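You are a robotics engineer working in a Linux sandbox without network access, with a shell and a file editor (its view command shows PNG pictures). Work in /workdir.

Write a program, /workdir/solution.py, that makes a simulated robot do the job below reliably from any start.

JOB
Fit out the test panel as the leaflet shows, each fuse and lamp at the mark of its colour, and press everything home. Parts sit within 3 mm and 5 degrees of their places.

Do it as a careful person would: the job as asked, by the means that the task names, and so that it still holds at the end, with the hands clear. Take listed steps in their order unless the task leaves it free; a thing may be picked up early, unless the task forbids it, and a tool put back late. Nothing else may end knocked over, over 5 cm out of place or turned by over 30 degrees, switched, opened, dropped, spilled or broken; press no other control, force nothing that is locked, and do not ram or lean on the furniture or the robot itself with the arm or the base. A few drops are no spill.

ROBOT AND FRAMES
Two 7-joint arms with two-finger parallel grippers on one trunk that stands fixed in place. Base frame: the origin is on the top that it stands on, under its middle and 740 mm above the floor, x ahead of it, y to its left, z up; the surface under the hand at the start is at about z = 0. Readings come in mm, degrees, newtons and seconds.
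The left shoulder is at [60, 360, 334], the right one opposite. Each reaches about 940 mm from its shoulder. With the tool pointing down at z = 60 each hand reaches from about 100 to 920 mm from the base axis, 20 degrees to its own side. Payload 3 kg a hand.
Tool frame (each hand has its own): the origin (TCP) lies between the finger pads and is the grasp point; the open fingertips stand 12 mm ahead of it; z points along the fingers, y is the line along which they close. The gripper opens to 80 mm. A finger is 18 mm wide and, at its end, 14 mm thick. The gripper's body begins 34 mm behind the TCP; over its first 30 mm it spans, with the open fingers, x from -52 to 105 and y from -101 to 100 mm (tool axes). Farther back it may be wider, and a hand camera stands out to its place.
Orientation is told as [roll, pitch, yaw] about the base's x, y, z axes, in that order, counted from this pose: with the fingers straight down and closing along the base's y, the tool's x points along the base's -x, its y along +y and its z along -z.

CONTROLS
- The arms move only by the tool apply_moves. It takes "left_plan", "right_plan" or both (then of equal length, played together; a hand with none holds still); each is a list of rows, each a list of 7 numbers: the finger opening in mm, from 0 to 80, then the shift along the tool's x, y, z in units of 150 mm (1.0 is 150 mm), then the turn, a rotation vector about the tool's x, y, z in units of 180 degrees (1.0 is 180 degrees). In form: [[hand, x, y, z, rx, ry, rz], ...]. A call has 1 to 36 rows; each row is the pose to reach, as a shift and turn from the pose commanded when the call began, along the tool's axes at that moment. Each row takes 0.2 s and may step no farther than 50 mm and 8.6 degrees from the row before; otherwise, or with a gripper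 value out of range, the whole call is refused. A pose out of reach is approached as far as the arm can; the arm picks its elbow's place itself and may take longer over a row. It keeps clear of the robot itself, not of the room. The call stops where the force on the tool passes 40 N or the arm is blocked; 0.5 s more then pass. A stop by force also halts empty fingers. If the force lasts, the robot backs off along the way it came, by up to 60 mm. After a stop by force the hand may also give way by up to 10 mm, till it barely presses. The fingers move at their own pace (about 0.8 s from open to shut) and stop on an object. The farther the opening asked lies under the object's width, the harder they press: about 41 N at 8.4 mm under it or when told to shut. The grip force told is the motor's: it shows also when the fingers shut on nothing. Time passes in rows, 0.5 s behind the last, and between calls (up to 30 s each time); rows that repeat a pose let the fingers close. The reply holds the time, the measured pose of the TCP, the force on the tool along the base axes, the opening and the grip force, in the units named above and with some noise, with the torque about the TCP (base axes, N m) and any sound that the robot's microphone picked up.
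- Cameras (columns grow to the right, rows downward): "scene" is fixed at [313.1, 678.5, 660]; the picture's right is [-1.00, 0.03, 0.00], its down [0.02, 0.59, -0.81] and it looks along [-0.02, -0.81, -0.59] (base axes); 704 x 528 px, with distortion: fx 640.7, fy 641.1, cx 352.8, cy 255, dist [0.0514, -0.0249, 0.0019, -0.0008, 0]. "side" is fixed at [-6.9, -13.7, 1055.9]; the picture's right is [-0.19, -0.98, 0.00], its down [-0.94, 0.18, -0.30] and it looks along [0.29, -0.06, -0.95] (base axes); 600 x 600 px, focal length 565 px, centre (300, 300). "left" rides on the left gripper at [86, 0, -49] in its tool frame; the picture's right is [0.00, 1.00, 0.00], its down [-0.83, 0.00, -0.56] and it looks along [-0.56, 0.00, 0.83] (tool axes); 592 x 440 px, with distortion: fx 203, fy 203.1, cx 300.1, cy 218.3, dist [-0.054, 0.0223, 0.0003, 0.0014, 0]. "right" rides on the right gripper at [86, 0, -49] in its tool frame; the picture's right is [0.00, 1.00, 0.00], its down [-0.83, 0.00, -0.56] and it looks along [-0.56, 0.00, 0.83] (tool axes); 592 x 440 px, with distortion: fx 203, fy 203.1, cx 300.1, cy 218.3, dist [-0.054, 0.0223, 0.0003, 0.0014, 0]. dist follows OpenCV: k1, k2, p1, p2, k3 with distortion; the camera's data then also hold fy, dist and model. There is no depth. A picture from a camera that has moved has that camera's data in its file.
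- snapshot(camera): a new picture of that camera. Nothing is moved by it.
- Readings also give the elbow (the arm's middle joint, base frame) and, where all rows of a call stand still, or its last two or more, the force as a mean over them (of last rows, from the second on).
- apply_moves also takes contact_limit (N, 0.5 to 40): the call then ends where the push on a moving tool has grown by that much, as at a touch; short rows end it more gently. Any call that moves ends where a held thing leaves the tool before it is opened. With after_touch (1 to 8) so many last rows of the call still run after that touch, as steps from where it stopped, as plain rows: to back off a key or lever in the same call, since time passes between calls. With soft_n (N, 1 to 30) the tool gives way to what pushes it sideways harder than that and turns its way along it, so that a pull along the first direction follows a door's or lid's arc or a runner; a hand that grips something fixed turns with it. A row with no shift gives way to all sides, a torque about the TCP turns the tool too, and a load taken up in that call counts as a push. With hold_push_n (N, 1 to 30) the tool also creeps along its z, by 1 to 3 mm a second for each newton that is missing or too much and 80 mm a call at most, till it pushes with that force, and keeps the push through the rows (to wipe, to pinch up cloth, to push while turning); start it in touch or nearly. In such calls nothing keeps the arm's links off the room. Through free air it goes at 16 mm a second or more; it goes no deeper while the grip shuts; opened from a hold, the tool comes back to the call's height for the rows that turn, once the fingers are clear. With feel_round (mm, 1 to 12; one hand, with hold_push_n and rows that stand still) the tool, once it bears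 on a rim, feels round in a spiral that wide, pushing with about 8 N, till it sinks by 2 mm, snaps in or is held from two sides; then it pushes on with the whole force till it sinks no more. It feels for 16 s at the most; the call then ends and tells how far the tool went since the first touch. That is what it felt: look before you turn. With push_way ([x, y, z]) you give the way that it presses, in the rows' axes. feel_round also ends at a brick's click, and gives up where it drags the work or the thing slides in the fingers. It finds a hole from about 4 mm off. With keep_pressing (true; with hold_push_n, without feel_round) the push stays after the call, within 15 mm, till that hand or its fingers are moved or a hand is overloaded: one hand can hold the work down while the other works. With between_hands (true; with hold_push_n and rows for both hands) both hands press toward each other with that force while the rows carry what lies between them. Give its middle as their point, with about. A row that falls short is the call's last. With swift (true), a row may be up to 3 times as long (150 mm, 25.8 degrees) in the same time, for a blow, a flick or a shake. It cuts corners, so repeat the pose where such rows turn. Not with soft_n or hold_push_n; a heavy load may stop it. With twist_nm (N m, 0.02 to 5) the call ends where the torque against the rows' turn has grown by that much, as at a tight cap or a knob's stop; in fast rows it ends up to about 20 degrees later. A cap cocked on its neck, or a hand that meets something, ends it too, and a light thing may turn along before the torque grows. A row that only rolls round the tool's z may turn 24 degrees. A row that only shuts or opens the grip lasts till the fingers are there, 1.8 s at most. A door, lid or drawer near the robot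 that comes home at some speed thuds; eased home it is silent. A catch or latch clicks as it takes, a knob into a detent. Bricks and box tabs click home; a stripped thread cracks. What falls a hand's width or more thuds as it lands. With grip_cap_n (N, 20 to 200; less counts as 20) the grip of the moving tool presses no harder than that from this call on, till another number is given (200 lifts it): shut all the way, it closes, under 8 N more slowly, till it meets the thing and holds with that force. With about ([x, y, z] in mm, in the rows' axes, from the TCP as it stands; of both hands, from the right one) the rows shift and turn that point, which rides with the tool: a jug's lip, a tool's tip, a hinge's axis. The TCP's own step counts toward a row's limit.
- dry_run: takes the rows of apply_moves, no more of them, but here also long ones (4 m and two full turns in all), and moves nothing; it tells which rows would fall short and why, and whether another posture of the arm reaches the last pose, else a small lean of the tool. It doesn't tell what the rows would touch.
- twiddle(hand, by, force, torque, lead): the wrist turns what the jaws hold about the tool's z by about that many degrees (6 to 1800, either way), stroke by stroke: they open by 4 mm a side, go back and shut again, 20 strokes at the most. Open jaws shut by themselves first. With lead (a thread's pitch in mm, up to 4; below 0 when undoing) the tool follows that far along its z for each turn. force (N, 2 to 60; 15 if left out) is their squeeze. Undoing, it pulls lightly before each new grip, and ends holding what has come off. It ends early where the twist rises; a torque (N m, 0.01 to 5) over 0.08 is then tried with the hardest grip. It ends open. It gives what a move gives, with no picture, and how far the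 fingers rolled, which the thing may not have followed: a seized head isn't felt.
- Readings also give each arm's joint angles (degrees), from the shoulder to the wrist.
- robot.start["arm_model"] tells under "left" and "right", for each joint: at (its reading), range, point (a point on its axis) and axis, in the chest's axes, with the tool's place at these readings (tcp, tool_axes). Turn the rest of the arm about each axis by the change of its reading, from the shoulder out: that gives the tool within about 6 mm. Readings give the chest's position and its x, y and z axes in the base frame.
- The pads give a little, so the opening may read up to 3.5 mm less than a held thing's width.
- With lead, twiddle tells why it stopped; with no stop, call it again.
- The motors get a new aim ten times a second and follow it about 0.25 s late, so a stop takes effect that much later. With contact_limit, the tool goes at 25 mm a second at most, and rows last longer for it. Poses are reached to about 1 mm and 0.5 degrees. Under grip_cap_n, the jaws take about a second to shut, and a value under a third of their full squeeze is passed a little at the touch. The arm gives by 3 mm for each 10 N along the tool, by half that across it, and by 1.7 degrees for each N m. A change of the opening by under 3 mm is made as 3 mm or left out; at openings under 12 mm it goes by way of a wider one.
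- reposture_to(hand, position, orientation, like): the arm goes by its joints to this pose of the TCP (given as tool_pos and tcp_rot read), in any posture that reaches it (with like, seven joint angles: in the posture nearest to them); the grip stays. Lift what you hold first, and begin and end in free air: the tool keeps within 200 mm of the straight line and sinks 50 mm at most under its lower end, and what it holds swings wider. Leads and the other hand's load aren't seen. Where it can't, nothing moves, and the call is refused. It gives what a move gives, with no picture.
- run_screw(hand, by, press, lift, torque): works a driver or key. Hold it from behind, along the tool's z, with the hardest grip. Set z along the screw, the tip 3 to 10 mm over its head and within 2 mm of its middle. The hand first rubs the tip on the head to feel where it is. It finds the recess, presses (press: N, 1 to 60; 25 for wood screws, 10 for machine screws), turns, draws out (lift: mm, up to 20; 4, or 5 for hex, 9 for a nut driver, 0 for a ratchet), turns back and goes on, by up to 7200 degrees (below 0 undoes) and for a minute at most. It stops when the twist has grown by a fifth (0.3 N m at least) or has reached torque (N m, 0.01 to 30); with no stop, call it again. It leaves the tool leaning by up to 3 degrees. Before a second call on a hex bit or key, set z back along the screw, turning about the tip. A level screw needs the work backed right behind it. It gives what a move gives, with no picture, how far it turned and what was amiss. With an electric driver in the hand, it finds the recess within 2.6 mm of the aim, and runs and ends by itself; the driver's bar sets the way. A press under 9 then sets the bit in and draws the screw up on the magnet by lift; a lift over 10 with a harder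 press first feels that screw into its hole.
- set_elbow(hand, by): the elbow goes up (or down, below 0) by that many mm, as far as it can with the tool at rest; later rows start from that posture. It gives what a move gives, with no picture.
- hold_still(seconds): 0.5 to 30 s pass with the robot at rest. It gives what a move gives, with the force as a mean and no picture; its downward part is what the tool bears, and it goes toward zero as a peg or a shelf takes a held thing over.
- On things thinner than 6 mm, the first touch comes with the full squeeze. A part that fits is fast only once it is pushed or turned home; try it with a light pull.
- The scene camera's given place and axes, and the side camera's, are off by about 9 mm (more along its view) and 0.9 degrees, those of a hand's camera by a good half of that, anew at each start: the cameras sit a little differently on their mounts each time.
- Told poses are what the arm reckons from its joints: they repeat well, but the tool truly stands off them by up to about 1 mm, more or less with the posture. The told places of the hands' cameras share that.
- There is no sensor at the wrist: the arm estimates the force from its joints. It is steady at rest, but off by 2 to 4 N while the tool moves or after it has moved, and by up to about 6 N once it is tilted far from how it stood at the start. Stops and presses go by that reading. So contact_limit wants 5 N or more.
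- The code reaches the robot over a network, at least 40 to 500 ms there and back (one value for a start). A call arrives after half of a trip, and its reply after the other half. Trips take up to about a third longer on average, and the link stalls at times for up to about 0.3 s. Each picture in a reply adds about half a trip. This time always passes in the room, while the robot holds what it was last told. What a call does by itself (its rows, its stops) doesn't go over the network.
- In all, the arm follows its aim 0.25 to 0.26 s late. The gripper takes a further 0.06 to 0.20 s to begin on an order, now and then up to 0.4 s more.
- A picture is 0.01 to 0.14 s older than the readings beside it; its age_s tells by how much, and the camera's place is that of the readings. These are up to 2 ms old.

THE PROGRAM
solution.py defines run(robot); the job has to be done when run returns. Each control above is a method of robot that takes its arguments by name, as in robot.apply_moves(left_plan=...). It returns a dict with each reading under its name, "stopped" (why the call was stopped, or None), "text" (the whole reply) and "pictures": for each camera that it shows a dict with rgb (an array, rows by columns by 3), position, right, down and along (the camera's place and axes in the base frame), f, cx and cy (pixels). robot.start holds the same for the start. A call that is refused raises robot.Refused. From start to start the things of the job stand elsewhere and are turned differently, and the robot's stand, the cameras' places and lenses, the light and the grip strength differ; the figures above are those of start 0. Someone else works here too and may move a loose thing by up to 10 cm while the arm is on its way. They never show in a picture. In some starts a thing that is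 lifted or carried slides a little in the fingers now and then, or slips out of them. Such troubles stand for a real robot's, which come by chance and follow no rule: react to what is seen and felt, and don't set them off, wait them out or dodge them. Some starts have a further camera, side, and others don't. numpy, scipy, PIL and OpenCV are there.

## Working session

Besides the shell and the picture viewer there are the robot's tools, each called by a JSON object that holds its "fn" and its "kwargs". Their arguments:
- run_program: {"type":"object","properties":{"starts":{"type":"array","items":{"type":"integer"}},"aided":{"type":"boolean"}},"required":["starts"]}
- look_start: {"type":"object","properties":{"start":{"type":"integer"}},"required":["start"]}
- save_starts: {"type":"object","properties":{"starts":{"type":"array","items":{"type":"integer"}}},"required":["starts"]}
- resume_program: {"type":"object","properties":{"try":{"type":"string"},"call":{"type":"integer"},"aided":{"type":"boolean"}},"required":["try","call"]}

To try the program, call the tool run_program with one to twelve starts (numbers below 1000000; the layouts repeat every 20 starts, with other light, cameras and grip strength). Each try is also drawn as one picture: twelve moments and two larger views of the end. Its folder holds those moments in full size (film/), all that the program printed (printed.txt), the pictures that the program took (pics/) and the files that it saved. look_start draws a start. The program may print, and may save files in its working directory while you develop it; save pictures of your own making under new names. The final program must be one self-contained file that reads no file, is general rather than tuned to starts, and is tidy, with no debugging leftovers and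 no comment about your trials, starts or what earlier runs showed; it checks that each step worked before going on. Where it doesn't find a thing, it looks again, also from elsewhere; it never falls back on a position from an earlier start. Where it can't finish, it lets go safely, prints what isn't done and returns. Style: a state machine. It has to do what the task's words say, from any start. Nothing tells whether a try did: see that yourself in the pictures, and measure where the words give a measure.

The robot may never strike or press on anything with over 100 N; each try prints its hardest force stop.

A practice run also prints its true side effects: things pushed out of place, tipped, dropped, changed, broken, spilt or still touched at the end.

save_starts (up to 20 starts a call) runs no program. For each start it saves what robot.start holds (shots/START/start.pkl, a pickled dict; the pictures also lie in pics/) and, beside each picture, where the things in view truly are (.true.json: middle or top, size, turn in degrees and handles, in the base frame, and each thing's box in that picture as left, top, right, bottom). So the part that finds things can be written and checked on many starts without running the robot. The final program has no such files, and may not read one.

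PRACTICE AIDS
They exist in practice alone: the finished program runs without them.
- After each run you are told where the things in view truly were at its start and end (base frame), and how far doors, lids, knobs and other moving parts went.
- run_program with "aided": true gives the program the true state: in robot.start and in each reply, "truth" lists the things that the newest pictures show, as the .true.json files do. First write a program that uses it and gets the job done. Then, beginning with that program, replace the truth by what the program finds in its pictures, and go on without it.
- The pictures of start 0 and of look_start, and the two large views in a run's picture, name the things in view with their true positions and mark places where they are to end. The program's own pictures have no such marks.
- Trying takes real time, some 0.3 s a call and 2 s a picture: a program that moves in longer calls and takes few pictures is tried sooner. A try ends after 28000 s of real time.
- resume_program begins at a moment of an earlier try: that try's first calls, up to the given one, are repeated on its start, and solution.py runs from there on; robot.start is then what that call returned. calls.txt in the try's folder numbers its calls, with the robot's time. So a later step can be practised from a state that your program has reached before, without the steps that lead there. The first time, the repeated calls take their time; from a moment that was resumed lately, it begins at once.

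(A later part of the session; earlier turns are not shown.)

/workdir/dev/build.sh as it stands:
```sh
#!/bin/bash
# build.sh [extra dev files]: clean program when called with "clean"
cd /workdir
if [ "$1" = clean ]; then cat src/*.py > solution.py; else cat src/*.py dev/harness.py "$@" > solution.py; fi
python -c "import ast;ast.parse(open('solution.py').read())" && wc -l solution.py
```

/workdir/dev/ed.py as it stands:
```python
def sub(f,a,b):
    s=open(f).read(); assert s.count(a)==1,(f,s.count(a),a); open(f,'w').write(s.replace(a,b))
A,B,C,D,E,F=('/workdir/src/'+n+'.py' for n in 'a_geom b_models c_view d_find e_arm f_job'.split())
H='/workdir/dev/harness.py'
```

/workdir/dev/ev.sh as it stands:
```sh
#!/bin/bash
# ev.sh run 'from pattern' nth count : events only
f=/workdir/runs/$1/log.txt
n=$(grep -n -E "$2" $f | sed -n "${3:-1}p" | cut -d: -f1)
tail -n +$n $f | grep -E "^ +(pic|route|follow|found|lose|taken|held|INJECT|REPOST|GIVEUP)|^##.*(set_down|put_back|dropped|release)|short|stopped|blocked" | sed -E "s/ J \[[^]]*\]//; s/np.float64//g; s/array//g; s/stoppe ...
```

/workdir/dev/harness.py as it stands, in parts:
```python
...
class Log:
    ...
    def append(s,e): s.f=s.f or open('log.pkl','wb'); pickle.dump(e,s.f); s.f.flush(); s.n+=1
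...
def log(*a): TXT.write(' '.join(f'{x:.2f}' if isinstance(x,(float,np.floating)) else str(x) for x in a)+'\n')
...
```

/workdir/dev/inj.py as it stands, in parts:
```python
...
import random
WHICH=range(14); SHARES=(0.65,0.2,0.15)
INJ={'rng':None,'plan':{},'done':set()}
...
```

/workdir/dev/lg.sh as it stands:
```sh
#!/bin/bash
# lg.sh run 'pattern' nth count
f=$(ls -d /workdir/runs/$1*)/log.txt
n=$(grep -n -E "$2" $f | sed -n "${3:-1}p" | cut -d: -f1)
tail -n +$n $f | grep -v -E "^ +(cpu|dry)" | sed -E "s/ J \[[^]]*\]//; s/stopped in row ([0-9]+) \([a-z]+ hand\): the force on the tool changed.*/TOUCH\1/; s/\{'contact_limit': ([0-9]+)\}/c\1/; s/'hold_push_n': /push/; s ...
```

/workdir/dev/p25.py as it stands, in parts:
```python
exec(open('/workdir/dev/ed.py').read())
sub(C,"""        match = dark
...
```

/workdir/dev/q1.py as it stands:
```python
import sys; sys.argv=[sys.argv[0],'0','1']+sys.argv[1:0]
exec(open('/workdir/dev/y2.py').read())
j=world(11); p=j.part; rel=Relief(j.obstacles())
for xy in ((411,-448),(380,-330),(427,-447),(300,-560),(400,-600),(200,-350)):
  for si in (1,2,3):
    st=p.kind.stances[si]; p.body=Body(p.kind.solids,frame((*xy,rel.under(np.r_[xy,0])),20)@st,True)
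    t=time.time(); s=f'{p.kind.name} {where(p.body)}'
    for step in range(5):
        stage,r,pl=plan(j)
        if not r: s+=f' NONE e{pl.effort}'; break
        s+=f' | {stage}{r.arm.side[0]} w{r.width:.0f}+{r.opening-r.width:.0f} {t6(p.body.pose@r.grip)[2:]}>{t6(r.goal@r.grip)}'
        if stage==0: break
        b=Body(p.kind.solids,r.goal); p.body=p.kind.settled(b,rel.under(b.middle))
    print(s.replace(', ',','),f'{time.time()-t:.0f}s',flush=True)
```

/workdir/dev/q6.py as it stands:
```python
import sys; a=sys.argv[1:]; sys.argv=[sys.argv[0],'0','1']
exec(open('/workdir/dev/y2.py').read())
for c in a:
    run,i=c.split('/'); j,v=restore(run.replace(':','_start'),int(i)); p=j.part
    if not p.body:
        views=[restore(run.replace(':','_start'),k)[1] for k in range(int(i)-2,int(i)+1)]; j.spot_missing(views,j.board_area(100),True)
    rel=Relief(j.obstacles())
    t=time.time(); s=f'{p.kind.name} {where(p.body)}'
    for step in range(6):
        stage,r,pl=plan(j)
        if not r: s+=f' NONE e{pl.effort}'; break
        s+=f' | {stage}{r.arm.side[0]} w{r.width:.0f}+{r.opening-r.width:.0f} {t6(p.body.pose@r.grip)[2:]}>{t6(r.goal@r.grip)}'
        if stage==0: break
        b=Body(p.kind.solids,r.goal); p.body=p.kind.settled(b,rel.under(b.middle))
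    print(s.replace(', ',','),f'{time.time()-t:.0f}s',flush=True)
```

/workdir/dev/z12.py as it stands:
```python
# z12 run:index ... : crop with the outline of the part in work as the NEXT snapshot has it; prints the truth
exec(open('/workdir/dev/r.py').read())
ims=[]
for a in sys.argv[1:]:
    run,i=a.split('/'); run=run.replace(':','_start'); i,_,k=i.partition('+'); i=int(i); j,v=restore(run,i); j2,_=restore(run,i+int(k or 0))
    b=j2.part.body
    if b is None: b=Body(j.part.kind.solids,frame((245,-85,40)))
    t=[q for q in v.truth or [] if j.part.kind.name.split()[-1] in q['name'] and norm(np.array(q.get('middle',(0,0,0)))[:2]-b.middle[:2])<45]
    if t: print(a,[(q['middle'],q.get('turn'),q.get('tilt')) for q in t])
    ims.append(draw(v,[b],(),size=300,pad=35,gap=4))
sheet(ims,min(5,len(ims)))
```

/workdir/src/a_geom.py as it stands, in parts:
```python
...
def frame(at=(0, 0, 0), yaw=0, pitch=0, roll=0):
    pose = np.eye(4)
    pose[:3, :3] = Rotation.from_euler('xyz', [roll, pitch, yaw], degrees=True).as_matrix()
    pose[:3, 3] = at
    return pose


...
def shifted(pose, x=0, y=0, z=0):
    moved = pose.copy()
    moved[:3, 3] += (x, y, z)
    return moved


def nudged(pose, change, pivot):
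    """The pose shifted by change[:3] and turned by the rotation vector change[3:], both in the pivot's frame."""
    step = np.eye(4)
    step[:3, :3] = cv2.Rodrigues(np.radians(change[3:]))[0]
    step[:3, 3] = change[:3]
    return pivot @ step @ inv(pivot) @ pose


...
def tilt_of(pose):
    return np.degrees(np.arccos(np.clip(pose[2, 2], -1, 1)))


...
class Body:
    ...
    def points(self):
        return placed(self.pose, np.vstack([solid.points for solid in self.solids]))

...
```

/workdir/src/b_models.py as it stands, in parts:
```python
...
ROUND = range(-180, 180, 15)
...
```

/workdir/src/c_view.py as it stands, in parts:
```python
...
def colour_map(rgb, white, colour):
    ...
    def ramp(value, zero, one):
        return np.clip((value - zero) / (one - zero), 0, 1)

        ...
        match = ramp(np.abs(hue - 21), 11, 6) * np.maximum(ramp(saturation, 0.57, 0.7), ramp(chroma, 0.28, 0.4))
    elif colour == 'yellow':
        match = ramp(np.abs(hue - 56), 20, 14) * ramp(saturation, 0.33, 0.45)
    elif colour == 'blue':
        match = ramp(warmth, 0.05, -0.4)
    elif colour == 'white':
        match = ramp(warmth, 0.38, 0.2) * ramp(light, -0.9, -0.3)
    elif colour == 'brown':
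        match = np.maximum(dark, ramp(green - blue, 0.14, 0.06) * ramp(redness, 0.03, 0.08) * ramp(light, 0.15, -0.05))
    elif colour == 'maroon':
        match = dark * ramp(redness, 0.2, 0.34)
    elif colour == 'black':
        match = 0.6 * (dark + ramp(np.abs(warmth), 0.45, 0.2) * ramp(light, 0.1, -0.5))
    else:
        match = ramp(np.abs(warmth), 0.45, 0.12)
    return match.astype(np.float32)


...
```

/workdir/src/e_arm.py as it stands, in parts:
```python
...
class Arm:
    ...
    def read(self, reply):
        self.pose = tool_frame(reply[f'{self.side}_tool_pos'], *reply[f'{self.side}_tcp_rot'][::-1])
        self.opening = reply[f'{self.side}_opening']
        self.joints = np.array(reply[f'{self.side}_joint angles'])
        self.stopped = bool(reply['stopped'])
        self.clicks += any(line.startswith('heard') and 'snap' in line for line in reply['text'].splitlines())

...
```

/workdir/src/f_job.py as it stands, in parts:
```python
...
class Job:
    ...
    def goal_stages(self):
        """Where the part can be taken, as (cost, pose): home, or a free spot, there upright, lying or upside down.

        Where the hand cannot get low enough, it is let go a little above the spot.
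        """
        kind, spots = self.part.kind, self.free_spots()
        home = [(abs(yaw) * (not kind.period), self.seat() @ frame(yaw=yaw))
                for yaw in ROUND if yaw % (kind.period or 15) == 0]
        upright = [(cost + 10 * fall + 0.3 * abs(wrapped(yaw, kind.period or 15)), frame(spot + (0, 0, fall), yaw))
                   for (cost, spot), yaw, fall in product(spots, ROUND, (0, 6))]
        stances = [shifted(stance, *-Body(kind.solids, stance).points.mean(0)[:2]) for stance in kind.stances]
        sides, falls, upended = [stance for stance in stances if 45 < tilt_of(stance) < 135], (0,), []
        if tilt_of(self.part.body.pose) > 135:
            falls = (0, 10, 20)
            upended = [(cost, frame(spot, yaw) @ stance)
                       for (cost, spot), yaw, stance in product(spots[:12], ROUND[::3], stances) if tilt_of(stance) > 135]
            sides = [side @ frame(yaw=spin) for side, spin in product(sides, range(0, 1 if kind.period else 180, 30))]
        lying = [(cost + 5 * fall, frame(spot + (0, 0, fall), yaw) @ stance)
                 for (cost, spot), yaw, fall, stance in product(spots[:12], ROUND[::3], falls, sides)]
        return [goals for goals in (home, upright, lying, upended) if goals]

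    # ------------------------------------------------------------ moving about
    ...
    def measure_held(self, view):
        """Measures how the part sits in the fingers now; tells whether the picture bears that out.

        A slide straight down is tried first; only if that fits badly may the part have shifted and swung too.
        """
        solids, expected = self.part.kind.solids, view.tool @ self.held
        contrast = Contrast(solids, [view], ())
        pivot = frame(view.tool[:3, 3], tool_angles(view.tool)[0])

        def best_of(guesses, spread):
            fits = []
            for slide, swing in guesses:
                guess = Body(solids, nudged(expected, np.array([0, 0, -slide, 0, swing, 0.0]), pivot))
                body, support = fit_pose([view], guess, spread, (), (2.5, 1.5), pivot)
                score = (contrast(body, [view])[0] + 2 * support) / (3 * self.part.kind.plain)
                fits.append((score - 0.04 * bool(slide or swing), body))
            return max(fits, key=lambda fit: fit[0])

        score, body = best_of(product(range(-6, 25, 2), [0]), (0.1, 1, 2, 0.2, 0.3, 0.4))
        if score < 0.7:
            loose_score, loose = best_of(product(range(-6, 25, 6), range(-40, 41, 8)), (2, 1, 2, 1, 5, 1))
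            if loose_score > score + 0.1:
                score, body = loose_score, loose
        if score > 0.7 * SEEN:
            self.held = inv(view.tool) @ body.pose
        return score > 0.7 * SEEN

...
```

```bash
cd /workdir; grep -E "^   (panel|held|follow)|^## (knob|relay) (approach|align)" runs/030_start22/log.txt | sed -n '/## knob approach/,$p' | cut -c1-110 | head -32; python - <<'EOF'
import glob,re,collections
import numpy as np
d=collections.defaultdict(list)
for f in sorted(glob.glob('/workdir/runs/0[23][0-9]_start*/log.txt')):
    run=f.split('/')[3]
    if run[:3]<'022': continue
    t=open(f).read()
    for side,v in re.findall(r'cal (\w+) True \[([^\]]*)\]',t): d[int(run.split('start')[1]),side].append(np.array(v.split(),float))
for k,v in sorted(d.items()):
    if len(v)>1: print(k,np.ptp(v,axis=0).round(1),end='; ')
EOF
```

```text
## knob approach t 1340.90 call 985
   follow 1 (409,-394,29 t0 h0) off 1.97 score 0.73
   follow 1 (409,-394,29 t0 h0) off 0.24 score 0.74
## knob approach t 1361.20 call 1006
   follow 3 (411,-392,27 t1 h-0~) off 2.13 score 0.81
   follow 3 (411,-392,27 t1 h0~) off 0.07 score 0.82
   held True [ -0.3   1.5 -20.4  -1.1   0.1 -14.9]
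## knob align t 1388.30 call 1027
   held True [ -0.9   2.3 -19.8   0.1  -1.3 -15.2]
   panel True [ 280.2 -117.3   34.7   -0.1] seat [ 278.1 -207.3   44.7]
   held True [ -1.4   2.4 -19.5   0.    0.1 -15.2]
   panel True [ 280.2 -117.9   34.3   -0.1] seat [ 278.  -207.9   44.3]
   panel True [ 280.3 -117.7   34.3   -0.1] seat [ 278.2 -207.7   44.3]
## relay approach t 1405.00 call 1040
   follow 1 (237,-430,53 t0 h1) off 2.71 score 0.82
   follow 1 (237,-430,53 t0 h1) off 0.22 score 0.80
   held True [  0.6  -0.2 -37.7  -0.3  -0.3   0.2]
## relay align t 1423.50 call 1052
   held True [  0.4   0.3 -37.4  -0.   -0.1   0.2]
   panel True [ 280.  -113.2   34.4    0.3] seat [ 218.3 -171.4   36.4]
## relay approach t 1436.40 call 1066
   follow 3 (219,-171,84 t2 h0~) off 0.54 score 0.76
   panel True [ 280.  -113.2   34.4    0.3] seat [ 218.3 -171.4   36.4]
## relay approach t 1482.50 call 1086
   follow 1 (237,-349,52 t0 h0) off 4.21 score 0.87
   follow 1 (236,-349,52 t0 h0) off 0.48 score 0.96
   held False [  0.8   0.1 -35.8   0.2  -0.4  -0. ]
## relay approach t 1505.70 call 1105
   follow 3 (237,-347,63 t1 h1~) off 1.44 score 0.68
   held False [  0.1  -0.9 -36.2  -1.5  -0.3   1. ]
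## relay approach t 1544.50 call 1127
   follow 3 (237,-346,62 t1 h0~) off 1.25 score 0.70
(21, 'left') [0.3 0.1 0.5 0.  0.1 0. ]; (21, 'right') [0.1 0.3 0.1 0.  0.1 0.3]; (22, 'left') [0.5 0.  0.2 0.  0.  0.3]; (22, 'right') [1.7 0.4 0.1 0.1 0.5 0.3]; (27, 'left') [0.4 0.2 0.1 0.1 0.1 0.1]; (27, 'right') [0.1 0.3 0.2 0.1 0.1 0.3]; (31, 'left') [0.2 0.5 0.2 0.1 0.1 0.2]; (31, 'right') [0.3 0.1 0.1 0.  0.4 0.7]; (33, 'left') [0.1 0.2 0.7 0.  0.6 1.3]; (33, 'right') [0.4 0.3 0.3 0.1 0.2 0.5]; (36, 'left') [0.3 0.2 0.  0.  0.1 0.1]; (36, 'right') [0.3 0.8 0.3 0.2 0.1 0.2]; (47, 'left') [0.4 0.3 1.  0.1 0.1 0. ]; (47, 'right') [0.2 0.2 0.1 0.1 0.  0. ]; 
```

```bash
cd /workdir; dev/lg.sh 030_start22 '## relay plan' 1 22 190; echo; grep -E "^   (panel|held|follow)|^## (knob|relay) (approach|align)" runs/022_start22/log.txt | sed -n '/## relay approach/,$p' | cut -c1-110 | head -8;  awk '/## relay plan/{c++} c>=1' runs/030_start22/log.txt | grep -o -E "J \[.*\]" | sed -n '1p;4p;9p'; awk '/## relay plan/{c++} c>=1' runs/022_start22/log.txt | grep -o -E "J \[.*\]" | sed -n '1p;4p;9p'
```

```text
## relay plan t 1405
 route (236,-433,53 t0 h-0) stage 0 dry 3 effort 131 ('right', 27, 41, ([236., -433., 48., -0., 30., -0.]), ([218., -176., 72., -0., 30., -0.]))
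## relay approach t 1405
 mv 1041 r 7 [235.9 -432.7 96.5] [-0.1 30.1 0.1] F [0.1 0.2 -1.9] w 40.90 
280: follow 1 (237,-430,53 t0 h1) off 2.71 score 0.82
 mv 1043 r 2 [238.2 -429.7 91.8] [-0.2 30.1 0.9] F [1.3 -0.3 -1.5] w 40.90 
281: follow 1 (237,-430,53 t0 h1) off 0.22 score 0.80
## relay grasp t 1410.60
 mv 1045 r 2 [236.7 -430.4 92.9] [0.3 29.8 1.2] F [2.4 0.4 -0.1] w 40.90 
 mv 1046 r 10 c10 [236.9 -430.9 48.7] [0.2 29.9 1. ] F [1. -1.6 0.1] w 40.90 
 mv 1048 r 3 [236.8 -431.5 48.9] [0. 29.8 0.8] F [0.5 -3.9 1.2] w 27.10 
 off_seat [255.7 -23.9 0.6] sup 0.43
 taken score 0.57
## relay lift t 1416.60
 mv 1049 r 6 c9 [236.3 -430.3 66.3] [0.2 29.9 1.1] F [0.6 -1.1 -2.6] w 27.10 
 mv 1050 r 4 [236.9 -430.3 128.8] [0.1 30.1 1.3] F [0.2 -1.7 -2.3] w 27.10 
283: held True [0.6 -0.2 -37.7 -0.3 -0.3 0.2]
## relay carry t 1419.90
 mv 1052 r 8 [217.9 -175.5 129.3] [0.4 30.3 -0.2] F [0.7 -1.2 -0.9] w 27.10 
## relay align t 1423.50
284: held True [0.4 0.3 -37.4 -0. -0.1 0.2]
284: panel True [280. -113.2 34.4 0.3] seat [218.3 -171.4 36.4]

## relay approach t 574.10 call 392
   follow 3 (237,-432,52 t0 h-0~) off 3.33 score 0.95
   follow 3 (238,-432,52 t0 h-0) off 0.17 score 0.65
   held True [ -1.    0.6 -36.3  -0.8  -0.2  -0. ]
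## relay align t 607.00 call 412
   held True [ -1.    1.3 -36.    0.1  -0.3  -0.7]
   panel True [ 280.8 -114.4   35.    -0.1] seat [ 218.7 -172.3   37. ]
   held True [ -1.2   1.3 -35.9   0.1  -0.1  -0.7]
J [-78 -31  79 172  33  53 -38]
J [-105  -22  106  171   31   39  -36]
J [-30 -42  78 164  58  78  -7]
J [-75 -26  73 173  25  52 -32]
J [-76 -24  73 173  24  49 -32]
J [-112  -15  107  172   16   35  -24]
```

```bash
cd /workdir; grep -c "held False" runs/02[5-9]_start*/log.txt | grep -v ":0" | tr '\n' ' '; cat > dev/p26.py <<'EOF'
exec(open('/workdir/dev/ed.py').read())
sub(F,'''        A slide straight down is tried first; only if that fits badly may the part have shifted and swung too.
''','''        A slide straight down is tried first; only if that fits badly may the part be off to a side, or have swung.
''')
sub(F,"""        def best_of(guesses, spread):
            fits = []
            for slide, swing in guesses:
                guess = Body(solids, nudged(expected, np.array([0, 0, -slide, 0, swing, 0.0]), pivot))
""","""        def best_of(slides, asides, swings, spread):
            fits = []
            for slide, aside, swing in product(slides, asides, swings):
                guess = Body(solids, nudged(expected, np.array([0, aside, -slide, 0, swing, 0.0]), pivot))
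""")
sub(F,"""        score, body = best_of(product(range(-6, 25, 2), [0]), (0.1, 1, 2, 0.2, 0.3, 0.4))
        if score < 0.7:
            loose_score, loose = best_of(product(range(-6, 25, 6), range(-40, 41, 8)), (2, 1, 2, 1, 5, 1))
            if loose_score > score + 0.1:
                score, body = loose_score, loose
""","""        tight, loose = (0.1, 1, 2, 0.2, 0.3, 0.4), (2, 1, 2, 1, 5, 1)
        score, body = best_of(range(-6, 25, 2), [0], [0], tight)
        for wider in ((range(-6, 25, 3), (-3, -1.5, 1.5, 3), [0], tight), (range(-6, 25, 6), [0], range(-40, 41, 8), loose)):
            if score < 0.7 and (rival := best_of(*wider))[0] > score + 0.1:
                score, body = rival
""")
EOF
R='030_start22 030_start1 029_start6' python dev/y4.py h 2>&1 | tail -14; python dev/p26.py; R='030_start22 030_start1 029_start6' python dev/y4.py h 2>&1 | tail -14
```

```text
runs/028_start0/log.txt:1 runs/028_start31/log.txt:1 runs/028_start47/log.txt:1 runs/028_start9/log.txt:2 held big 24 med 0.79 0.62@030:16/190 0.67@030:16/192 0.71@029:65/83
held cover 80 med 0.65 0.52@030:16/105 0.56@030:1/100 0.57@029:62/39
held fuse 87 med 0.67 0.5@030:16/59 0.53@029:62/33 0.56@029:65/31
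held knob 25 med 0.88 0.65@030:22/276 0.71@030:22/277 0.72@030:22/278
held lamp 89 med 0.85 0.51@030:22/182 0.53@030:22/181 0.6@030:16/150
held relay 61 med 0.8 0.0@030:22/297 0.0@030:22/302 0.0@030:22/307
held small 29 med 0.77 0.46@030:22/187 0.49@030:22/198 0.54@030:22/197
helddiff big 16 med -0.0 -1.04@030:1/179 -0.0@029:60/79 -0.0@029:60/80
helddiff cover 56 med -0.0 -0.0@029:60/37 -0.0@029:60/38 -0.0@029:60/43
helddiff fuse 61 med -0.0 -0.0@029:60/19 -0.0@029:60/20 -0.0@029:60/25
helddiff knob 17 med -0.0 -0.0@029:60/85 -0.0@029:60/86 -0.0@029:61/85
helddiff lamp 63 med -0.0 -0.0@029:60/55 -0.0@029:60/56 -0.0@029:60/61
helddiff relay 41 med -0.0 -0.0@029:60/91 -0.0@029:60/92 -0.0@029:60/97
helddiff small 20 med -0.0 -0.0@029:60/73 -0.0@029:60/74 -0.0@029:61/73
held big 24 med 0.79 0.62@030:16/190 0.67@030:16/192 0.71@029:65/83
held cover 80 med 0.65 0.52@030:16/105 0.56@030:1/100 0.57@029:62/39
held fuse 87 med 0.67 0.5@030:16/59 0.53@029:62/33 0.56@029:65/31
held knob 25 med 0.88 0.65@030:22/276 0.71@030:22/277 0.72@030:22/278
held lamp 89 med 0.85 0.51@030:22/182 0.53@030:22/181 0.6@030:16/150
held relay 61 med 0.8 0.58@030:16/239 0.6@030:22/283 0.62@030:22/297
held small 29 med 0.77 0.49@030:22/198 0.51@030:22/187 0.54@030:22/197
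helddiff big 16 med -0.0 -1.04@030:1/179 -0.0@029:60/79 -0.0@029:60/80
helddiff cover 56 med -0.0 -0.0@029:60/37 -0.0@029:60/38 -0.0@029:60/43
helddiff fuse 61 med -0.0 -0.0@029:60/19 -0.0@029:60/20 -0.0@029:60/25
helddiff knob 17 med -0.0 -0.0@029:60/85 -0.0@029:60/86 -0.0@029:61/85
helddiff lamp 63 med -0.0 -0.0@029:60/55 -0.0@029:60/56 -0.0@029:60/61
helddiff relay 41 med -0.0 -3.19@030:22/283 -2.96@030:22/322 -2.27@030:22/284
helddiff small 20 med -0.0 -8.6@030:22/187 -1.02@030:22/196 -0.0@029:60/73
```

```bash
cd /workdir; cat > dev/p27.py <<'EOF'
exec(open('/workdir/dev/ed.py').read())
sub(F,"""        for wider in ((range(-6, 25, 3), (-3, -1.5, 1.5, 3), [0], tight), (range(-6, 25, 6), [0], range(-40, 41, 8), loose)):
""","""        for wider in ((range(-6, 25, 3), (-3, -1.5, 1.5, 3), [0], tight),
                      (range(-6, 25, 6), [0], range(-40, 41, 8), loose)):
""")
sub(F,"""        stances = [shifted(stance, *-Body(kind.solids, stance).points.mean(0)[:2]) for stance in kind.stances]
        sides, falls, upended = [stance for stance in stances if 45 < tilt_of(stance) < 135], (0,), []
        if tilt_of(self.part.body.pose) > 135:
            falls = (0, 10, 20)
            upended = [(cost, frame(spot, yaw) @ stance)
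                       for (cost, spot), yaw, stance in product(spots[:12], ROUND[::3], stances) if tilt_of(stance) > 135]
            sides = [side @ frame(yaw=spin) for side, spin in product(sides, range(0, 1 if kind.period else 180, 30))]
        lying = [(cost + 5 * fall, frame(spot + (0, 0, fall), yaw) @ stance)
                 for (cost, spot), yaw, fall, stance in product(spots[:12], ROUND[::3], falls, sides)]
        return [goals for goals in (home, upright, lying, upended) if goals]
""","""

        def resting(tilt, falls=(0,), spins=(0,)):
            stances = [shifted(stance, *-Body(kind.solids, stance).points.mean(0)[:2]) @ frame(yaw=spin)
                       for stance, spin in product(kind.stances, spins) if abs(tilt_of(stance) - tilt) < 45]
            return [(cost + 5 * fall, frame(spot + (0, 0, fall), yaw) @ stance)
                    for (cost, spot), yaw, fall, stance in product(spots[:12], ROUND[::3], falls, stances)]

        detours = [resting(90)]
        if tilt_of(self.part.body.pose) > 135:
            detours = [resting(90, (0, 10, 20), range(0, 1 if kind.period else 180, 30)), resting(180)]
        return [goals for goals in (home, upright, *detours) if goals]
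"""[1:])
sub(C,"""        match = np.maximum(dark, ramp(green - blue, 0.14, 0.06) * ramp(redness, 0.03, 0.08) * ramp(light, 0.15, -0.05))
""","""        glossy = ramp(green - blue, 0.14, 0.06) * ramp(redness, 0.03, 0.08) * ramp(light, 0.15, -0.05)
        match = np.maximum(dark, glossy)
""")
EOF
python dev/p27.py; awk 'length>120{print FILENAME": "FNR}' src/*.py; python dev/q6.py 030:22/98; python dev/q1.py | sed -n '3p;6p' | cut -c1-150; sed -i 's/^WHICH=range(14); SHARES=(0.65,0.2,0.15)/WHICH=(3,4,5,9,10,11); SHARES=(0.5,0.5,0)/' dev/inj.py; dev/build.sh dev/inj.py
```

```text
fuse cover (241,128,36 t176 h-49) | 2r w34+7 [50,-48,-17]>[343,-633,44,-135,70] | 1r w34+14 [36,-135,-30]>[356,-620,32,60,60] | 0r w34+14 [32,60,15]>[241,-56,68,0,15] 2s
knob (411,-448,20 t180 h-160) | 2r w31+14 [31,-100,-25]>[390,-462,41,-90,65] | 1r w31+14 [33,-90,-25]>[390,-460,40,-90,65] | 0r w31+14 [43,-15,15]>[28
knob (380,-330,20 t180 h-160) | 2r w31+14 [31,-10,-20]>[390,-492,43,-90,70] | 1r w31+14 [31,-90,-25]>[391,-488,38,-75,65] | 0r w31+14 [43,-15,15]>[280
1864 solution.py
```

{"fn": "run_program", "kwargs": {"starts": [1,6,22,33,38], "aided": true}}

```text
start 1: the program ran to its end; ended at 1135 s after 661 calls; force stops 0; side effects: none; picture: runs/031_start1/film.png
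truly, at the start (base frame, mm): big can capacitor middle [325.0, -355.0, 47.0], turned -90.0 degrees; small can capacitor middle [325.0, -435.0, 41.0], turned -90.0 degrees; red fuse middle [280.0, 159.0, 24.0], turned -90.0 degrees; yellow fuse middle [280.0, 94.0, 24.0], turned -90.0 degrees; blue fuse middle [280.0, 224.0, 24.0], turned -90.0 degrees; porcelain fuse cover middle [400.0, 225.0, 33.0], turned -90.0 degrees; porcelain fuse cover middle [400.0, 160.0, 33.0], turned -90.0 degrees; porcelain fuse cover middle [400.0, 95.0, 33.0], turned -90.0 degrees; red pilot lamp middle [205.0, 95.0, 31.0], turned -90.0 degrees; yellow pilot lamp middle [205.0, 225.0, 31.0], turned -90.0 degrees; blue pilot lamp middle [205.0, 160.0, 31.0], turned -90.0 degrees; mushroom knob middle [410.0, -395.0, 25.0], turned -90.0 degrees; plug-in relay middle [235.0, -355.0, 40.0], turned -90.0 degrees; plug-in relay middle [235.0, -435.0, 40.0], turned -90.0 degrees; test panel leaflet middle [595.0, -129.0, 133.0], turned -90.0 degrees; panel parts board middle [325.0, -120.0, 13.0], turned -90.0 degrees
truly, at the end (base frame, mm): big can capacitor middle [338.0, -179.0, 71.0], turned -90.0 degrees; small can capacitor middle [338.0, -242.0, 65.0], turned -90.0 degrees; red fuse middle [241.0, 2.0, 56.0], turned -90.0 degrees; yellow fuse middle [241.0, -56.0, 56.0], turned -90.0 degrees; blue fuse middle [241.0, -114.0, 56.0], turned -90.0 degrees; porcelain fuse cover middle [240.0, -56.0, 57.0], turned -90.0 degrees; porcelain fuse cover middle [240.0, -114.0, 57.0], turned -90.0 degrees; porcelain fuse cover middle [241.0, 2.0, 57.0], turned -90.0 degrees; red pilot lamp middle [339.0, 2.0, 56.0], turned -90.0 degrees; yellow pilot lamp middle [338.0, -56.0, 56.0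], turned -90.0 degrees; blue pilot lamp middle [338.0, -114.0, 56.0], turned -91.0 degrees; mushroom knob middle [278.0, -210.0, 59.0], turned 91.0 degrees; plug-in relay middle [218.0, -242.0, 65.0], turned -90.0 degrees; plug-in relay middle [218.0, -178.0, 65.0], turned -90.0 degrees; towel middle [123.0, 600.0, 20.0], its own corners [[53.0, 642.0, 1.0], [11.0, 548.0, 16.0], [268.0, 559.0, 1.0], [219.0, 688.0, 1.0]], 28% lying open; test panel middle [280.0, -120.0, 36.0], turned -90.0 degrees
All parts are fitted and pressed home.
fuse cover: PAGLXPS(401,159,33 t0 h-0)+=
fuse cover: PAGLXPS(398,222,33 t0 h-2)+=
fuse cover: PAGLXPS(399,93,33 t0 h-0)+=
small capacitor: PRAGLXPS(327,-436,44 t0 h-0)+=
big capacitor: +XPS(329,-333,50 t0 h0~)+=
knob: +XPS(272,-305,19 t180 h180)+D+DR+D+=

start 6: the program ran to its end; ended at 1484 s after 935 calls; force stops 0; side effects: none; picture: runs/031_start6/film.png
truly, at the start (base frame, mm): big can capacitor middle [325.0, -355.0, 47.0], turned -90.0 degrees; small can capacitor middle [325.0, -435.0, 41.0], turned -90.0 degrees; red fuse middle [280.0, 159.0, 24.0], turned -90.0 degrees; yellow fuse middle [280.0, 94.0, 24.0], turned -90.0 degrees; blue fuse middle [280.0, 224.0, 24.0], turned -90.0 degrees; porcelain fuse cover middle [400.0, 225.0, 33.0], turned -90.0 degrees; porcelain fuse cover middle [400.0, 160.0, 33.0], turned -90.0 degrees; porcelain fuse cover middle [400.0, 95.0, 33.0], turned -90.0 degrees; red pilot lamp middle [205.0, 95.0, 31.0], turned -90.0 degrees; yellow pilot lamp middle [205.0, 225.0, 31.0], turned -90.0 degrees; blue pilot lamp middle [205.0, 160.0, 31.0], turned -90.0 degrees; mushroom knob middle [410.0, -395.0, 25.0], turned -90.0 degrees; plug-in relay middle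 [235.0, -355.0, 40.0], turned -90.0 degrees; plug-in relay middle [235.0, -435.0, 40.0], turned -90.0 degrees; test panel leaflet middle [601.0, -144.0, 133.0], turned -89.0 degrees; panel parts board middle [325.0, -120.0, 13.0], turned -90.0 degrees
truly, at the end (base frame, mm): big can capacitor middle [338.0, -178.0, 71.0], turned 11.0 degrees; small can capacitor middle [338.0, -242.0, 65.0], turned 54.0 degrees; red fuse middle [241.0, 2.0, 56.0], turned -90.0 degrees; yellow fuse middle [241.0, -56.0, 56.0], turned -90.0 degrees; blue fuse middle [241.0, -114.0, 56.0], turned -90.0 degrees; porcelain fuse cover middle [240.0, -56.0, 57.0], turned -90.0 degrees; porcelain fuse cover middle [240.0, -114.0, 57.0], turned 90.0 degrees; porcelain fuse cover middle [356.0, 374.0, 37.0], turned 0.0 degrees; red pilot lamp middle [338.0, 2.0, 56.0], turned -90.0 degrees; yellow pilot lamp middle [338.0, -56.0, 56.0], turned -90.0 degrees; blue pilot lamp middle [338.0, -114.0, 56.0], turned -90.0 degrees; mushroom knob middle [278.0, -210.0, 59.0], turned -90.0 degrees; plug-in relay middle [218.0, -242.0, 65.0], turned -90.0 degrees; plug-in relay middle [218.0, -178.0, 65.0], turned -90.0 degrees; towel middle [123.0, 600.0, 20.0], its own corners [[53.0, 643.0, 1.0], [10.0, 548.0, 16.0], [268.0, 559.0, 1.0], [219.0, 689.0, 1.0]], 28% lying open; test panel middle [280.0, -120.0, 36.0], turned -90.0 degrees
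All parts are fitted and pressed home.
fuse cover: +XPS(281,-26,64 t52 h93~)+D+=
fuse cover: +XPS(348,127,33 t0 h2)+=
fuse cover: +XPS(304,125,31 t136 h-11~)+DRPAG+DRPAPAG+DRPA!PS(358,364,35 t90 h-90~)PAPA!PS(358,365,35 t90 h-90...t90 h-90~)PGIVEUP
blue lamp: +R=
small capacitor: +XPS(387,-311,24 t90 h-54)+D+=
big capacitor: +XPS(328,-416,28 t90 h-89)+DR+=
knob: PAGLXPS(409,-394,29 t0 h3)+=

start 22: the program ran to its end; ended at 1315 s after 814 calls; force stops 0; side effects: none; picture: runs/031_start22/film.png
truly, at the start (base frame, mm): big can capacitor middle [325.0, -355.0, 47.0], turned -90.0 degrees; small can capacitor middle [325.0, -435.0, 41.0], turned -90.0 degrees; red fuse middle [280.0, 159.0, 24.0], turned -90.0 degrees; yellow fuse middle [280.0, 94.0, 24.0], turned -90.0 degrees; blue fuse middle [280.0, 224.0, 24.0], turned -90.0 degrees; porcelain fuse cover middle [400.0, 225.0, 33.0], turned -90.0 degrees; porcelain fuse cover middle [400.0, 160.0, 33.0], turned -90.0 degrees; porcelain fuse cover middle [400.0, 95.0, 33.0], turned -90.0 degrees; red pilot lamp middle [205.0, 95.0, 31.0], turned -90.0 degrees; yellow pilot lamp middle [205.0, 225.0, 31.0], turned -90.0 degrees; blue pilot lamp middle [205.0, 160.0, 31.0], turned -90.0 degrees; mushroom knob middle [410.0, -395.0, 25.0], turned -90.0 degrees; plug-in relay middle [235.0, -355.0, 40.0], turned -90.0 degrees; plug-in relay middle [235.0, -435.0, 40.0], turned -90.0 degrees; test panel leaflet middle [599.0, -112.0, 133.0], turned -91.0 degrees; panel parts board middle [325.0, -120.0, 13.0], turned -90.0 degrees
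truly, at the end (base frame, mm): big can capacitor middle [337.0, -178.0, 71.0], turned -89.0 degrees; small can capacitor middle [338.0, -242.0, 65.0], turned -89.0 degrees; red fuse middle [239.0, 1.0, 56.0], turned -90.0 degrees; yellow fuse middle [240.0, -57.0, 56.0], turned -90.0 degrees; blue fuse middle [240.0, -115.0, 56.0], turned -90.0 degrees; porcelain fuse cover middle [239.0, -57.0, 57.0], turned 91.0 degrees; porcelain fuse cover middle [240.0, -115.0, 57.0], turned -90.0 degrees; porcelain fuse cover middle [239.0, 1.0, 57.0], turned 90.0 degrees; red pilot lamp middle [337.0, 2.0, 56.0], turned -90.0 degrees; yellow pilot lamp middle [337.0, -56.0, 56.0], turned -89.0 degrees; blue pilot lamp middle [338.0, -114.0, 56.0], turned -89.0 degrees; mushroom knob middle [278.0, -210.0, 59.0], turned -89.0 degrees; plug-in relay middle [218.0, -243.0, 65.0], turned -90.0 degrees; plug-in relay middle [218.0, -179.0, 65.0], turned -90.0 degrees; towel middle [123.0, 600.0, 20.0], its own corners [[53.0, 643.0, 1.0], [10.0, 548.0, 16.0], [268.0, 559.0, 1.0], [219.0, 689.0, 1.0]], 28% lying open; test panel middle [280.0, -120.0, 36.0], turned -90.0 degrees
All parts are fitted and pressed home.
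fuse cover: +XPS(365,168,28 t90 h157)P!
fuse cover: PSPAPAGLXPS(404,232,32 t0 h167)+=
fuse cover: +XPS(247,14,72 t29 h-0~)PAGPA!PS!!+=
fuse cover: PRAG+DPAGPRAGLCDPA+=
yellow lamp: PA+=
small capacitor: PRAGLXPS(329,-433,44 t0 h0)+=
big capacitor: PAGLXPS(325,-353,52 t0 h-0)+=
knob: +XPS(375,-342,28 t0 h0)+=

start 33: the program ran to its end; ended at 869 s after 579 calls; force stops 0; side effects: none; picture: runs/031_start33/film.png
truly, at the start (base frame, mm): big can capacitor middle [325.0, -355.0, 47.0], turned -90.0 degrees; small can capacitor middle [325.0, -435.0, 41.0], turned -90.0 degrees; red fuse middle [280.0, 159.0, 24.0], turned -90.0 degrees; yellow fuse middle [280.0, 94.0, 24.0], turned -90.0 degrees; blue fuse middle [280.0, 224.0, 24.0], turned -90.0 degrees; porcelain fuse cover middle [400.0, 225.0, 33.0], turned -90.0 degrees; porcelain fuse cover middle [400.0, 160.0, 33.0], turned -90.0 degrees; porcelain fuse cover middle [400.0, 95.0, 33.0], turned -90.0 degrees; red pilot lamp middle [205.0, 95.0, 31.0], turned -90.0 degrees; yellow pilot lamp middle [205.0, 225.0, 31.0], turned -90.0 degrees; blue pilot lamp middle [205.0, 160.0, 31.0], turned -90.0 degrees; mushroom knob middle [410.0, -395.0, 25.0], turned -90.0 degrees; plug-in relay middle [235.0, -355.0, 40.0], turned -90.0 degrees; plug-in relay middle [235.0, -435.0, 40.0], turned -90.0 degrees; test panel leaflet middle [595.0, -120.0, 133.0], turned -90.0 degrees; panel parts board middle [325.0, -120.0, 13.0], turned -90.0 degrees
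truly, at the end (base frame, mm): big can capacitor middle [338.0, -178.0, 71.0], turned -89.0 degrees; small can capacitor middle [338.0, -242.0, 65.0], turned -89.0 degrees; red fuse middle [241.0, 2.0, 56.0], turned -90.0 degrees; yellow fuse middle [241.0, -56.0, 56.0], turned -90.0 degrees; blue fuse middle [241.0, -114.0, 56.0], turned -90.0 degrees; porcelain fuse cover middle [240.0, -56.0, 57.0], turned -90.0 degrees; porcelain fuse cover middle [240.0, -114.0, 57.0], turned -90.0 degrees; porcelain fuse cover middle [240.0, 2.0, 57.0], turned -90.0 degrees; red pilot lamp middle [338.0, 2.0, 56.0], turned -90.0 degrees; yellow pilot lamp middle [338.0, -56.0, 56.0], turned -74.0 degrees; blue pilot lamp middle [338.0, -114.0, 56.0], turned -89.0 degrees; mushroom knob middle [278.0, -210.0, 59.0], turned -90.0 degrees; plug-in relay middle [218.0, -242.0, 65.0], turned -90.0 degrees; plug-in relay middle [218.0, -178.0, 65.0], turned -90.0 degrees; towel middle [123.0, 600.0, 20.0], its own corners [[53.0, 643.0, 1.0], [10.0, 548.0, 16.0], [268.0, 559.0, 1.0], [219.0, 689.0, 1.0]], 28% lying open; test panel middle [280.0, -120.0, 36.0], turned -90.0 degrees
All parts are fitted and pressed home.
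fuse cover: +XPS(391,146,32 t0 h0)+=
fuse cover: +XPS(351,144,32 t0 h-1)+=
fuse cover: PAGLXPS(398,92,32 t0 h0)+=
red lamp: PRA+=
small capacitor: PAGLXPS(501,-278,37 t90 h90~)PA!PS(326,-434,44 t0 h-0)+=
big capacitor: +XPS(338,-194,92 t1 h0~)+=
knob: +XPS(372,-342,28 t0 h-0)+=

start 38: the program ran to its end; ended at 1176 s after 699 calls; force stops 0; side effects: none; picture: runs/031_start38/film.png
truly, at the start (base frame, mm): big can capacitor middle [325.0, -355.0, 47.0], turned -90.0 degrees; small can capacitor middle [325.0, -435.0, 41.0], turned -90.0 degrees; red fuse middle [280.0, 159.0, 24.0], turned -90.0 degrees; yellow fuse middle [280.0, 94.0, 24.0], turned -90.0 degrees; blue fuse middle [280.0, 224.0, 24.0], turned -90.0 degrees; porcelain fuse cover middle [400.0, 225.0, 33.0], turned -90.0 degrees; porcelain fuse cover middle [400.0, 160.0, 33.0], turned -90.0 degrees; porcelain fuse cover middle [400.0, 95.0, 33.0], turned -90.0 degrees; red pilot lamp middle [205.0, 95.0, 31.0], turned -90.0 degrees; yellow pilot lamp middle [205.0, 225.0, 31.0], turned -90.0 degrees; blue pilot lamp middle [205.0, 160.0, 31.0], turned -90.0 degrees; mushroom knob middle [410.0, -395.0, 25.0], turned -90.0 degrees; plug-in relay middle [235.0, -355.0, 40.0], turned -90.0 degrees; plug-in relay middle [235.0, -435.0, 40.0], turned -90.0 degrees; test panel leaflet middle [595.0, -120.0, 133.0], turned -90.0 degrees; panel parts board middle [325.0, -120.0, 13.0], turned -90.0 degrees
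truly, at the end (base frame, mm): big can capacitor middle [338.0, -179.0, 71.0], turned -121.0 degrees; small can capacitor middle [338.0, -242.0, 65.0], turned -90.0 degrees; red fuse middle [241.0, 2.0, 56.0], turned -90.0 degrees; yellow fuse middle [241.0, -56.0, 56.0], turned -90.0 degrees; blue fuse middle [241.0, -114.0, 56.0], turned -90.0 degrees; porcelain fuse cover middle [240.0, -56.0, 57.0], turned -90.0 degrees; porcelain fuse cover middle [240.0, -114.0, 57.0], turned 90.0 degrees; porcelain fuse cover middle [240.0, 2.0, 57.0], turned -90.0 degrees; red pilot lamp middle [338.0, 2.0, 56.0], turned -90.0 degrees; yellow pilot lamp middle [338.0, -56.0, 56.0], turned -90.0 degrees; blue pilot lamp middle [338.0, -114.0, 56.0], turned -91.0 degrees; mushroom knob middle [278.0, -210.0, 59.0], turned -89.0 degrees; plug-in relay middle [218.0, -242.0, 65.0], turned -90.0 degrees; plug-in relay middle [218.0, -178.0, 65.0], turned -90.0 degrees; test panel middle [280.0, -120.0, 36.0], turned -90.0 degrees; panel parts board middle [325.0, -120.0, 13.0], turned -90.0 degrees
All parts are fitted and pressed home.
fuse cover: +XPS(287,-68,68 t140 h-26~)+D+DR+=
fuse cover: PAGLXPS(402,226,32 t0 h0)+=
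fuse cover: PAGLXPS(400,95,32 t0 h-0)+=
small capacitor: PAGLXPS(323,-434,44 t0 h0)+=
big capacitor: +XPS(329,-357,28 t90 h-91)PAG+DRPA!PS(351,-617,42 t7 h0~)PA+=
knob: +XPS(385,-366,28 t0 h5)+=
```

```bash
cd /workdir; n=$(grep -n "found fuse cover (304,125" runs/031_start6/log.txt | cut -d: -f1); dev/ev.sh 031_start6 'found fuse cover \(304,125' 1 44 170
```

```text
 found fuse cover (304,125,31 t136 h-11~)
 route (304,125,31 t136 h-11~) stage 1 dry 0 effort 1470 None
 route (304,125,31 t136 h-11~) stage 2 dry 0 effort 1470 None
 route (304,125,31 t136 h-11~) stage 3 dry 12 effort 1723 ('left',73,80,([304,123,34,79,-4,-1]),([356,380,24,0,40,0]))
81: follow 3 (305,126,31 t136 h-11~) off 0.64 score 0.86
82: taken score 0.48
83: held True [-12.4 0. 12.5 -101.7 100.9 -41.1]
## fuse cover set_down
84: held True [-0.1 -0. 17.4 -127.7 126.5 0. ]
 mv 299 l 13 c6 [356.1 379.3 22.1] [-0.6 39.9 -0.6] F [0.5 0.3 2.4] w 73.20 TOUCH12
 REPOSTURE left 
 route (356,379,18 t180 h-90~) stage 1 dry 0 effort 1206 None
 route (356,379,18 t180 h-90~) stage 2 dry 19 effort 2397 ('left',34,48,([356,379,21,-90,-25,0]),([356,388,36,90,65,0]))
87: follow 3 (358,378,18 t179 h-90~) off 2.01 score 0.66
90: follow 3 (358,379,19 t180 h-90~) off 0.66 score 0.67
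 route (358,379,19 t180 h-90~) stage 1 dry 0 effort 1282 None
 route (358,379,19 t180 h-90~) stage 2 dry 14 effort 1684 ('left',34,48,([358,379,23,-90,-25,0]),([356,372,36,-90,65,0]))
94: follow 3 (358,379,19 t179 h-90~) off 0.21 score 0.71
95: taken score 0.10
96: held True [-4.6 -0.2 24. -178.9 -0.3 -16.4]
## fuse cover set_down
97: held True [24.5 0.2 -0.7 127.1 0.5 -127. ]
 REPOSTURE left 
 route (356,375,40 t90 h90~) stage 1 dry 6 effort 667 ('left',34,48,([356,385,40,-90,-35,-0]),([356,380,32,45,55,0]))
 mv 390 l 3 [336.1 354.6 102. ] [0.2 5. -89.5] F [-0.7 -2. -0.6] w 48.10 left hand out of reach,approached as far as the arm can: row 2 (row 2: the arm would meet the rob
100: follow 3 (357,439,19 t179 h-91~) off 67.61 score 0.73
 route (357,439,19 t179 h-91~) stage 1 dry 0 effort 1335 None
 route (357,439,19 t179 h-91~) stage 2 dry 19 effort 2467 ('left',34,48,([357,439,23,-91,-24,0]),([356,388,36,90,65,0]))
103: follow 3 (357,439,19 t179 h-91~) off 0.72 score 0.68
 route (357,439,19 t179 h-91~) stage 1 dry 0 effort 1283 None
 route (357,439,19 t179 h-91~) stage 2 dry 27 effort 2311 ('left',34,48,([357,439,22,-91,-26,-0]),([356,372,36,-90,65,0]))
107: follow 3 (357,439,19 t180 h-91~) off 0.09 score 0.72
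108: taken score 0.16
109: held False [0.1 0. 18.4 179.9 0.2 0.5]
## fuse cover set_down
110: held True [18.4 -0.4 3.8 127. 0.7 -127. ]
 mv 468 l 11 c6 [356.8 372.4 36.3] [-0.5 64.7 -90.8] F [-0.6 -1.4 -0.1] w 34.20 TOUCH10
 REPOSTURE left 
 route (356,376,40 t90 h90~) stage 1 dry 10 effort 1046 ('left',34,48,([356,386,40,-90,-35,-0]),([356,380,32,45,55,0]))
 mv 488 l 3 [336.7 355.8 102. ] [0.1 5. -90.2] F [0.9 0. -1. ] w 48.10 left hand out of reach,approached as far as the arm can: row 2 (row 2: the arm would meet the robot
113: follow 3 (358,374,35 t90 h90~) off 5.53 score 0.32
 lose fuse cover -0.03
 found fuse cover (358,364,35 t90 h-90~)
 route (358,364,35 t90 h-90~) stage 1 dry 10 effort 1075 ('left',34,48,([358,354,34,-90,60,1]),([356,380,32,-150,-30,0]))
```

```bash
cd /workdir; python dev/z12.py 031:6/95 031:6/98 031:6/99 031:6/111 031:6/112 031:6/113 031:6/114+3 031:6/115+2 031:6/117+3 031:6/118+2 | cut -c1-150; dev/lg.sh 031_start6 'route \(356,375,40' 1 10 220
```

```text
 route (356,375,40 t90 h90~) stage 1 dry 6 effort 667 ('left', 34, 48, ([356., 385., 40., -90., -35., -0.]), ([356., 380., 32., 45., 55., 0.]))
## fuse cover approach t 666.70
 mv 388 l 16 [356.4 385.2 103.4] [0.1 4.9 -89.6] F [-1.3 -1. -0.3] w 48.10 
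 mv 390 l 3 [336.1 354.6 102. ] [0.2 5. -89.5] F [-0.7 -2. -0.6] w 48.10 left hand out of reach, approached as far as the arm can: row 2 (row 2: the arm would meet the robot's body; short by 17.0 mm and 0.0 degrees)
 mv 392 l 3 [386.6 340.1 101.1] [0. 4.9 -90. ] F [-1.8 0.7 0.2] w 48.10 
100: follow 3 (357,439,19 t179 h-91~) off 67.61 score 0.73
## fuse cover plan t 675.60
 route (357,439,19 t179 h-91~) stage 1 dry 0 effort 1335 None
 route (357,439,19 t179 h-91~) stage 2 dry 19 effort 2467 ('left', 34, 48, ([357., 439., 23., -91., -24., 0.]), ([356., 388., 36., 90., 65., 0.]))
## fuse cover approach t 675.60
```

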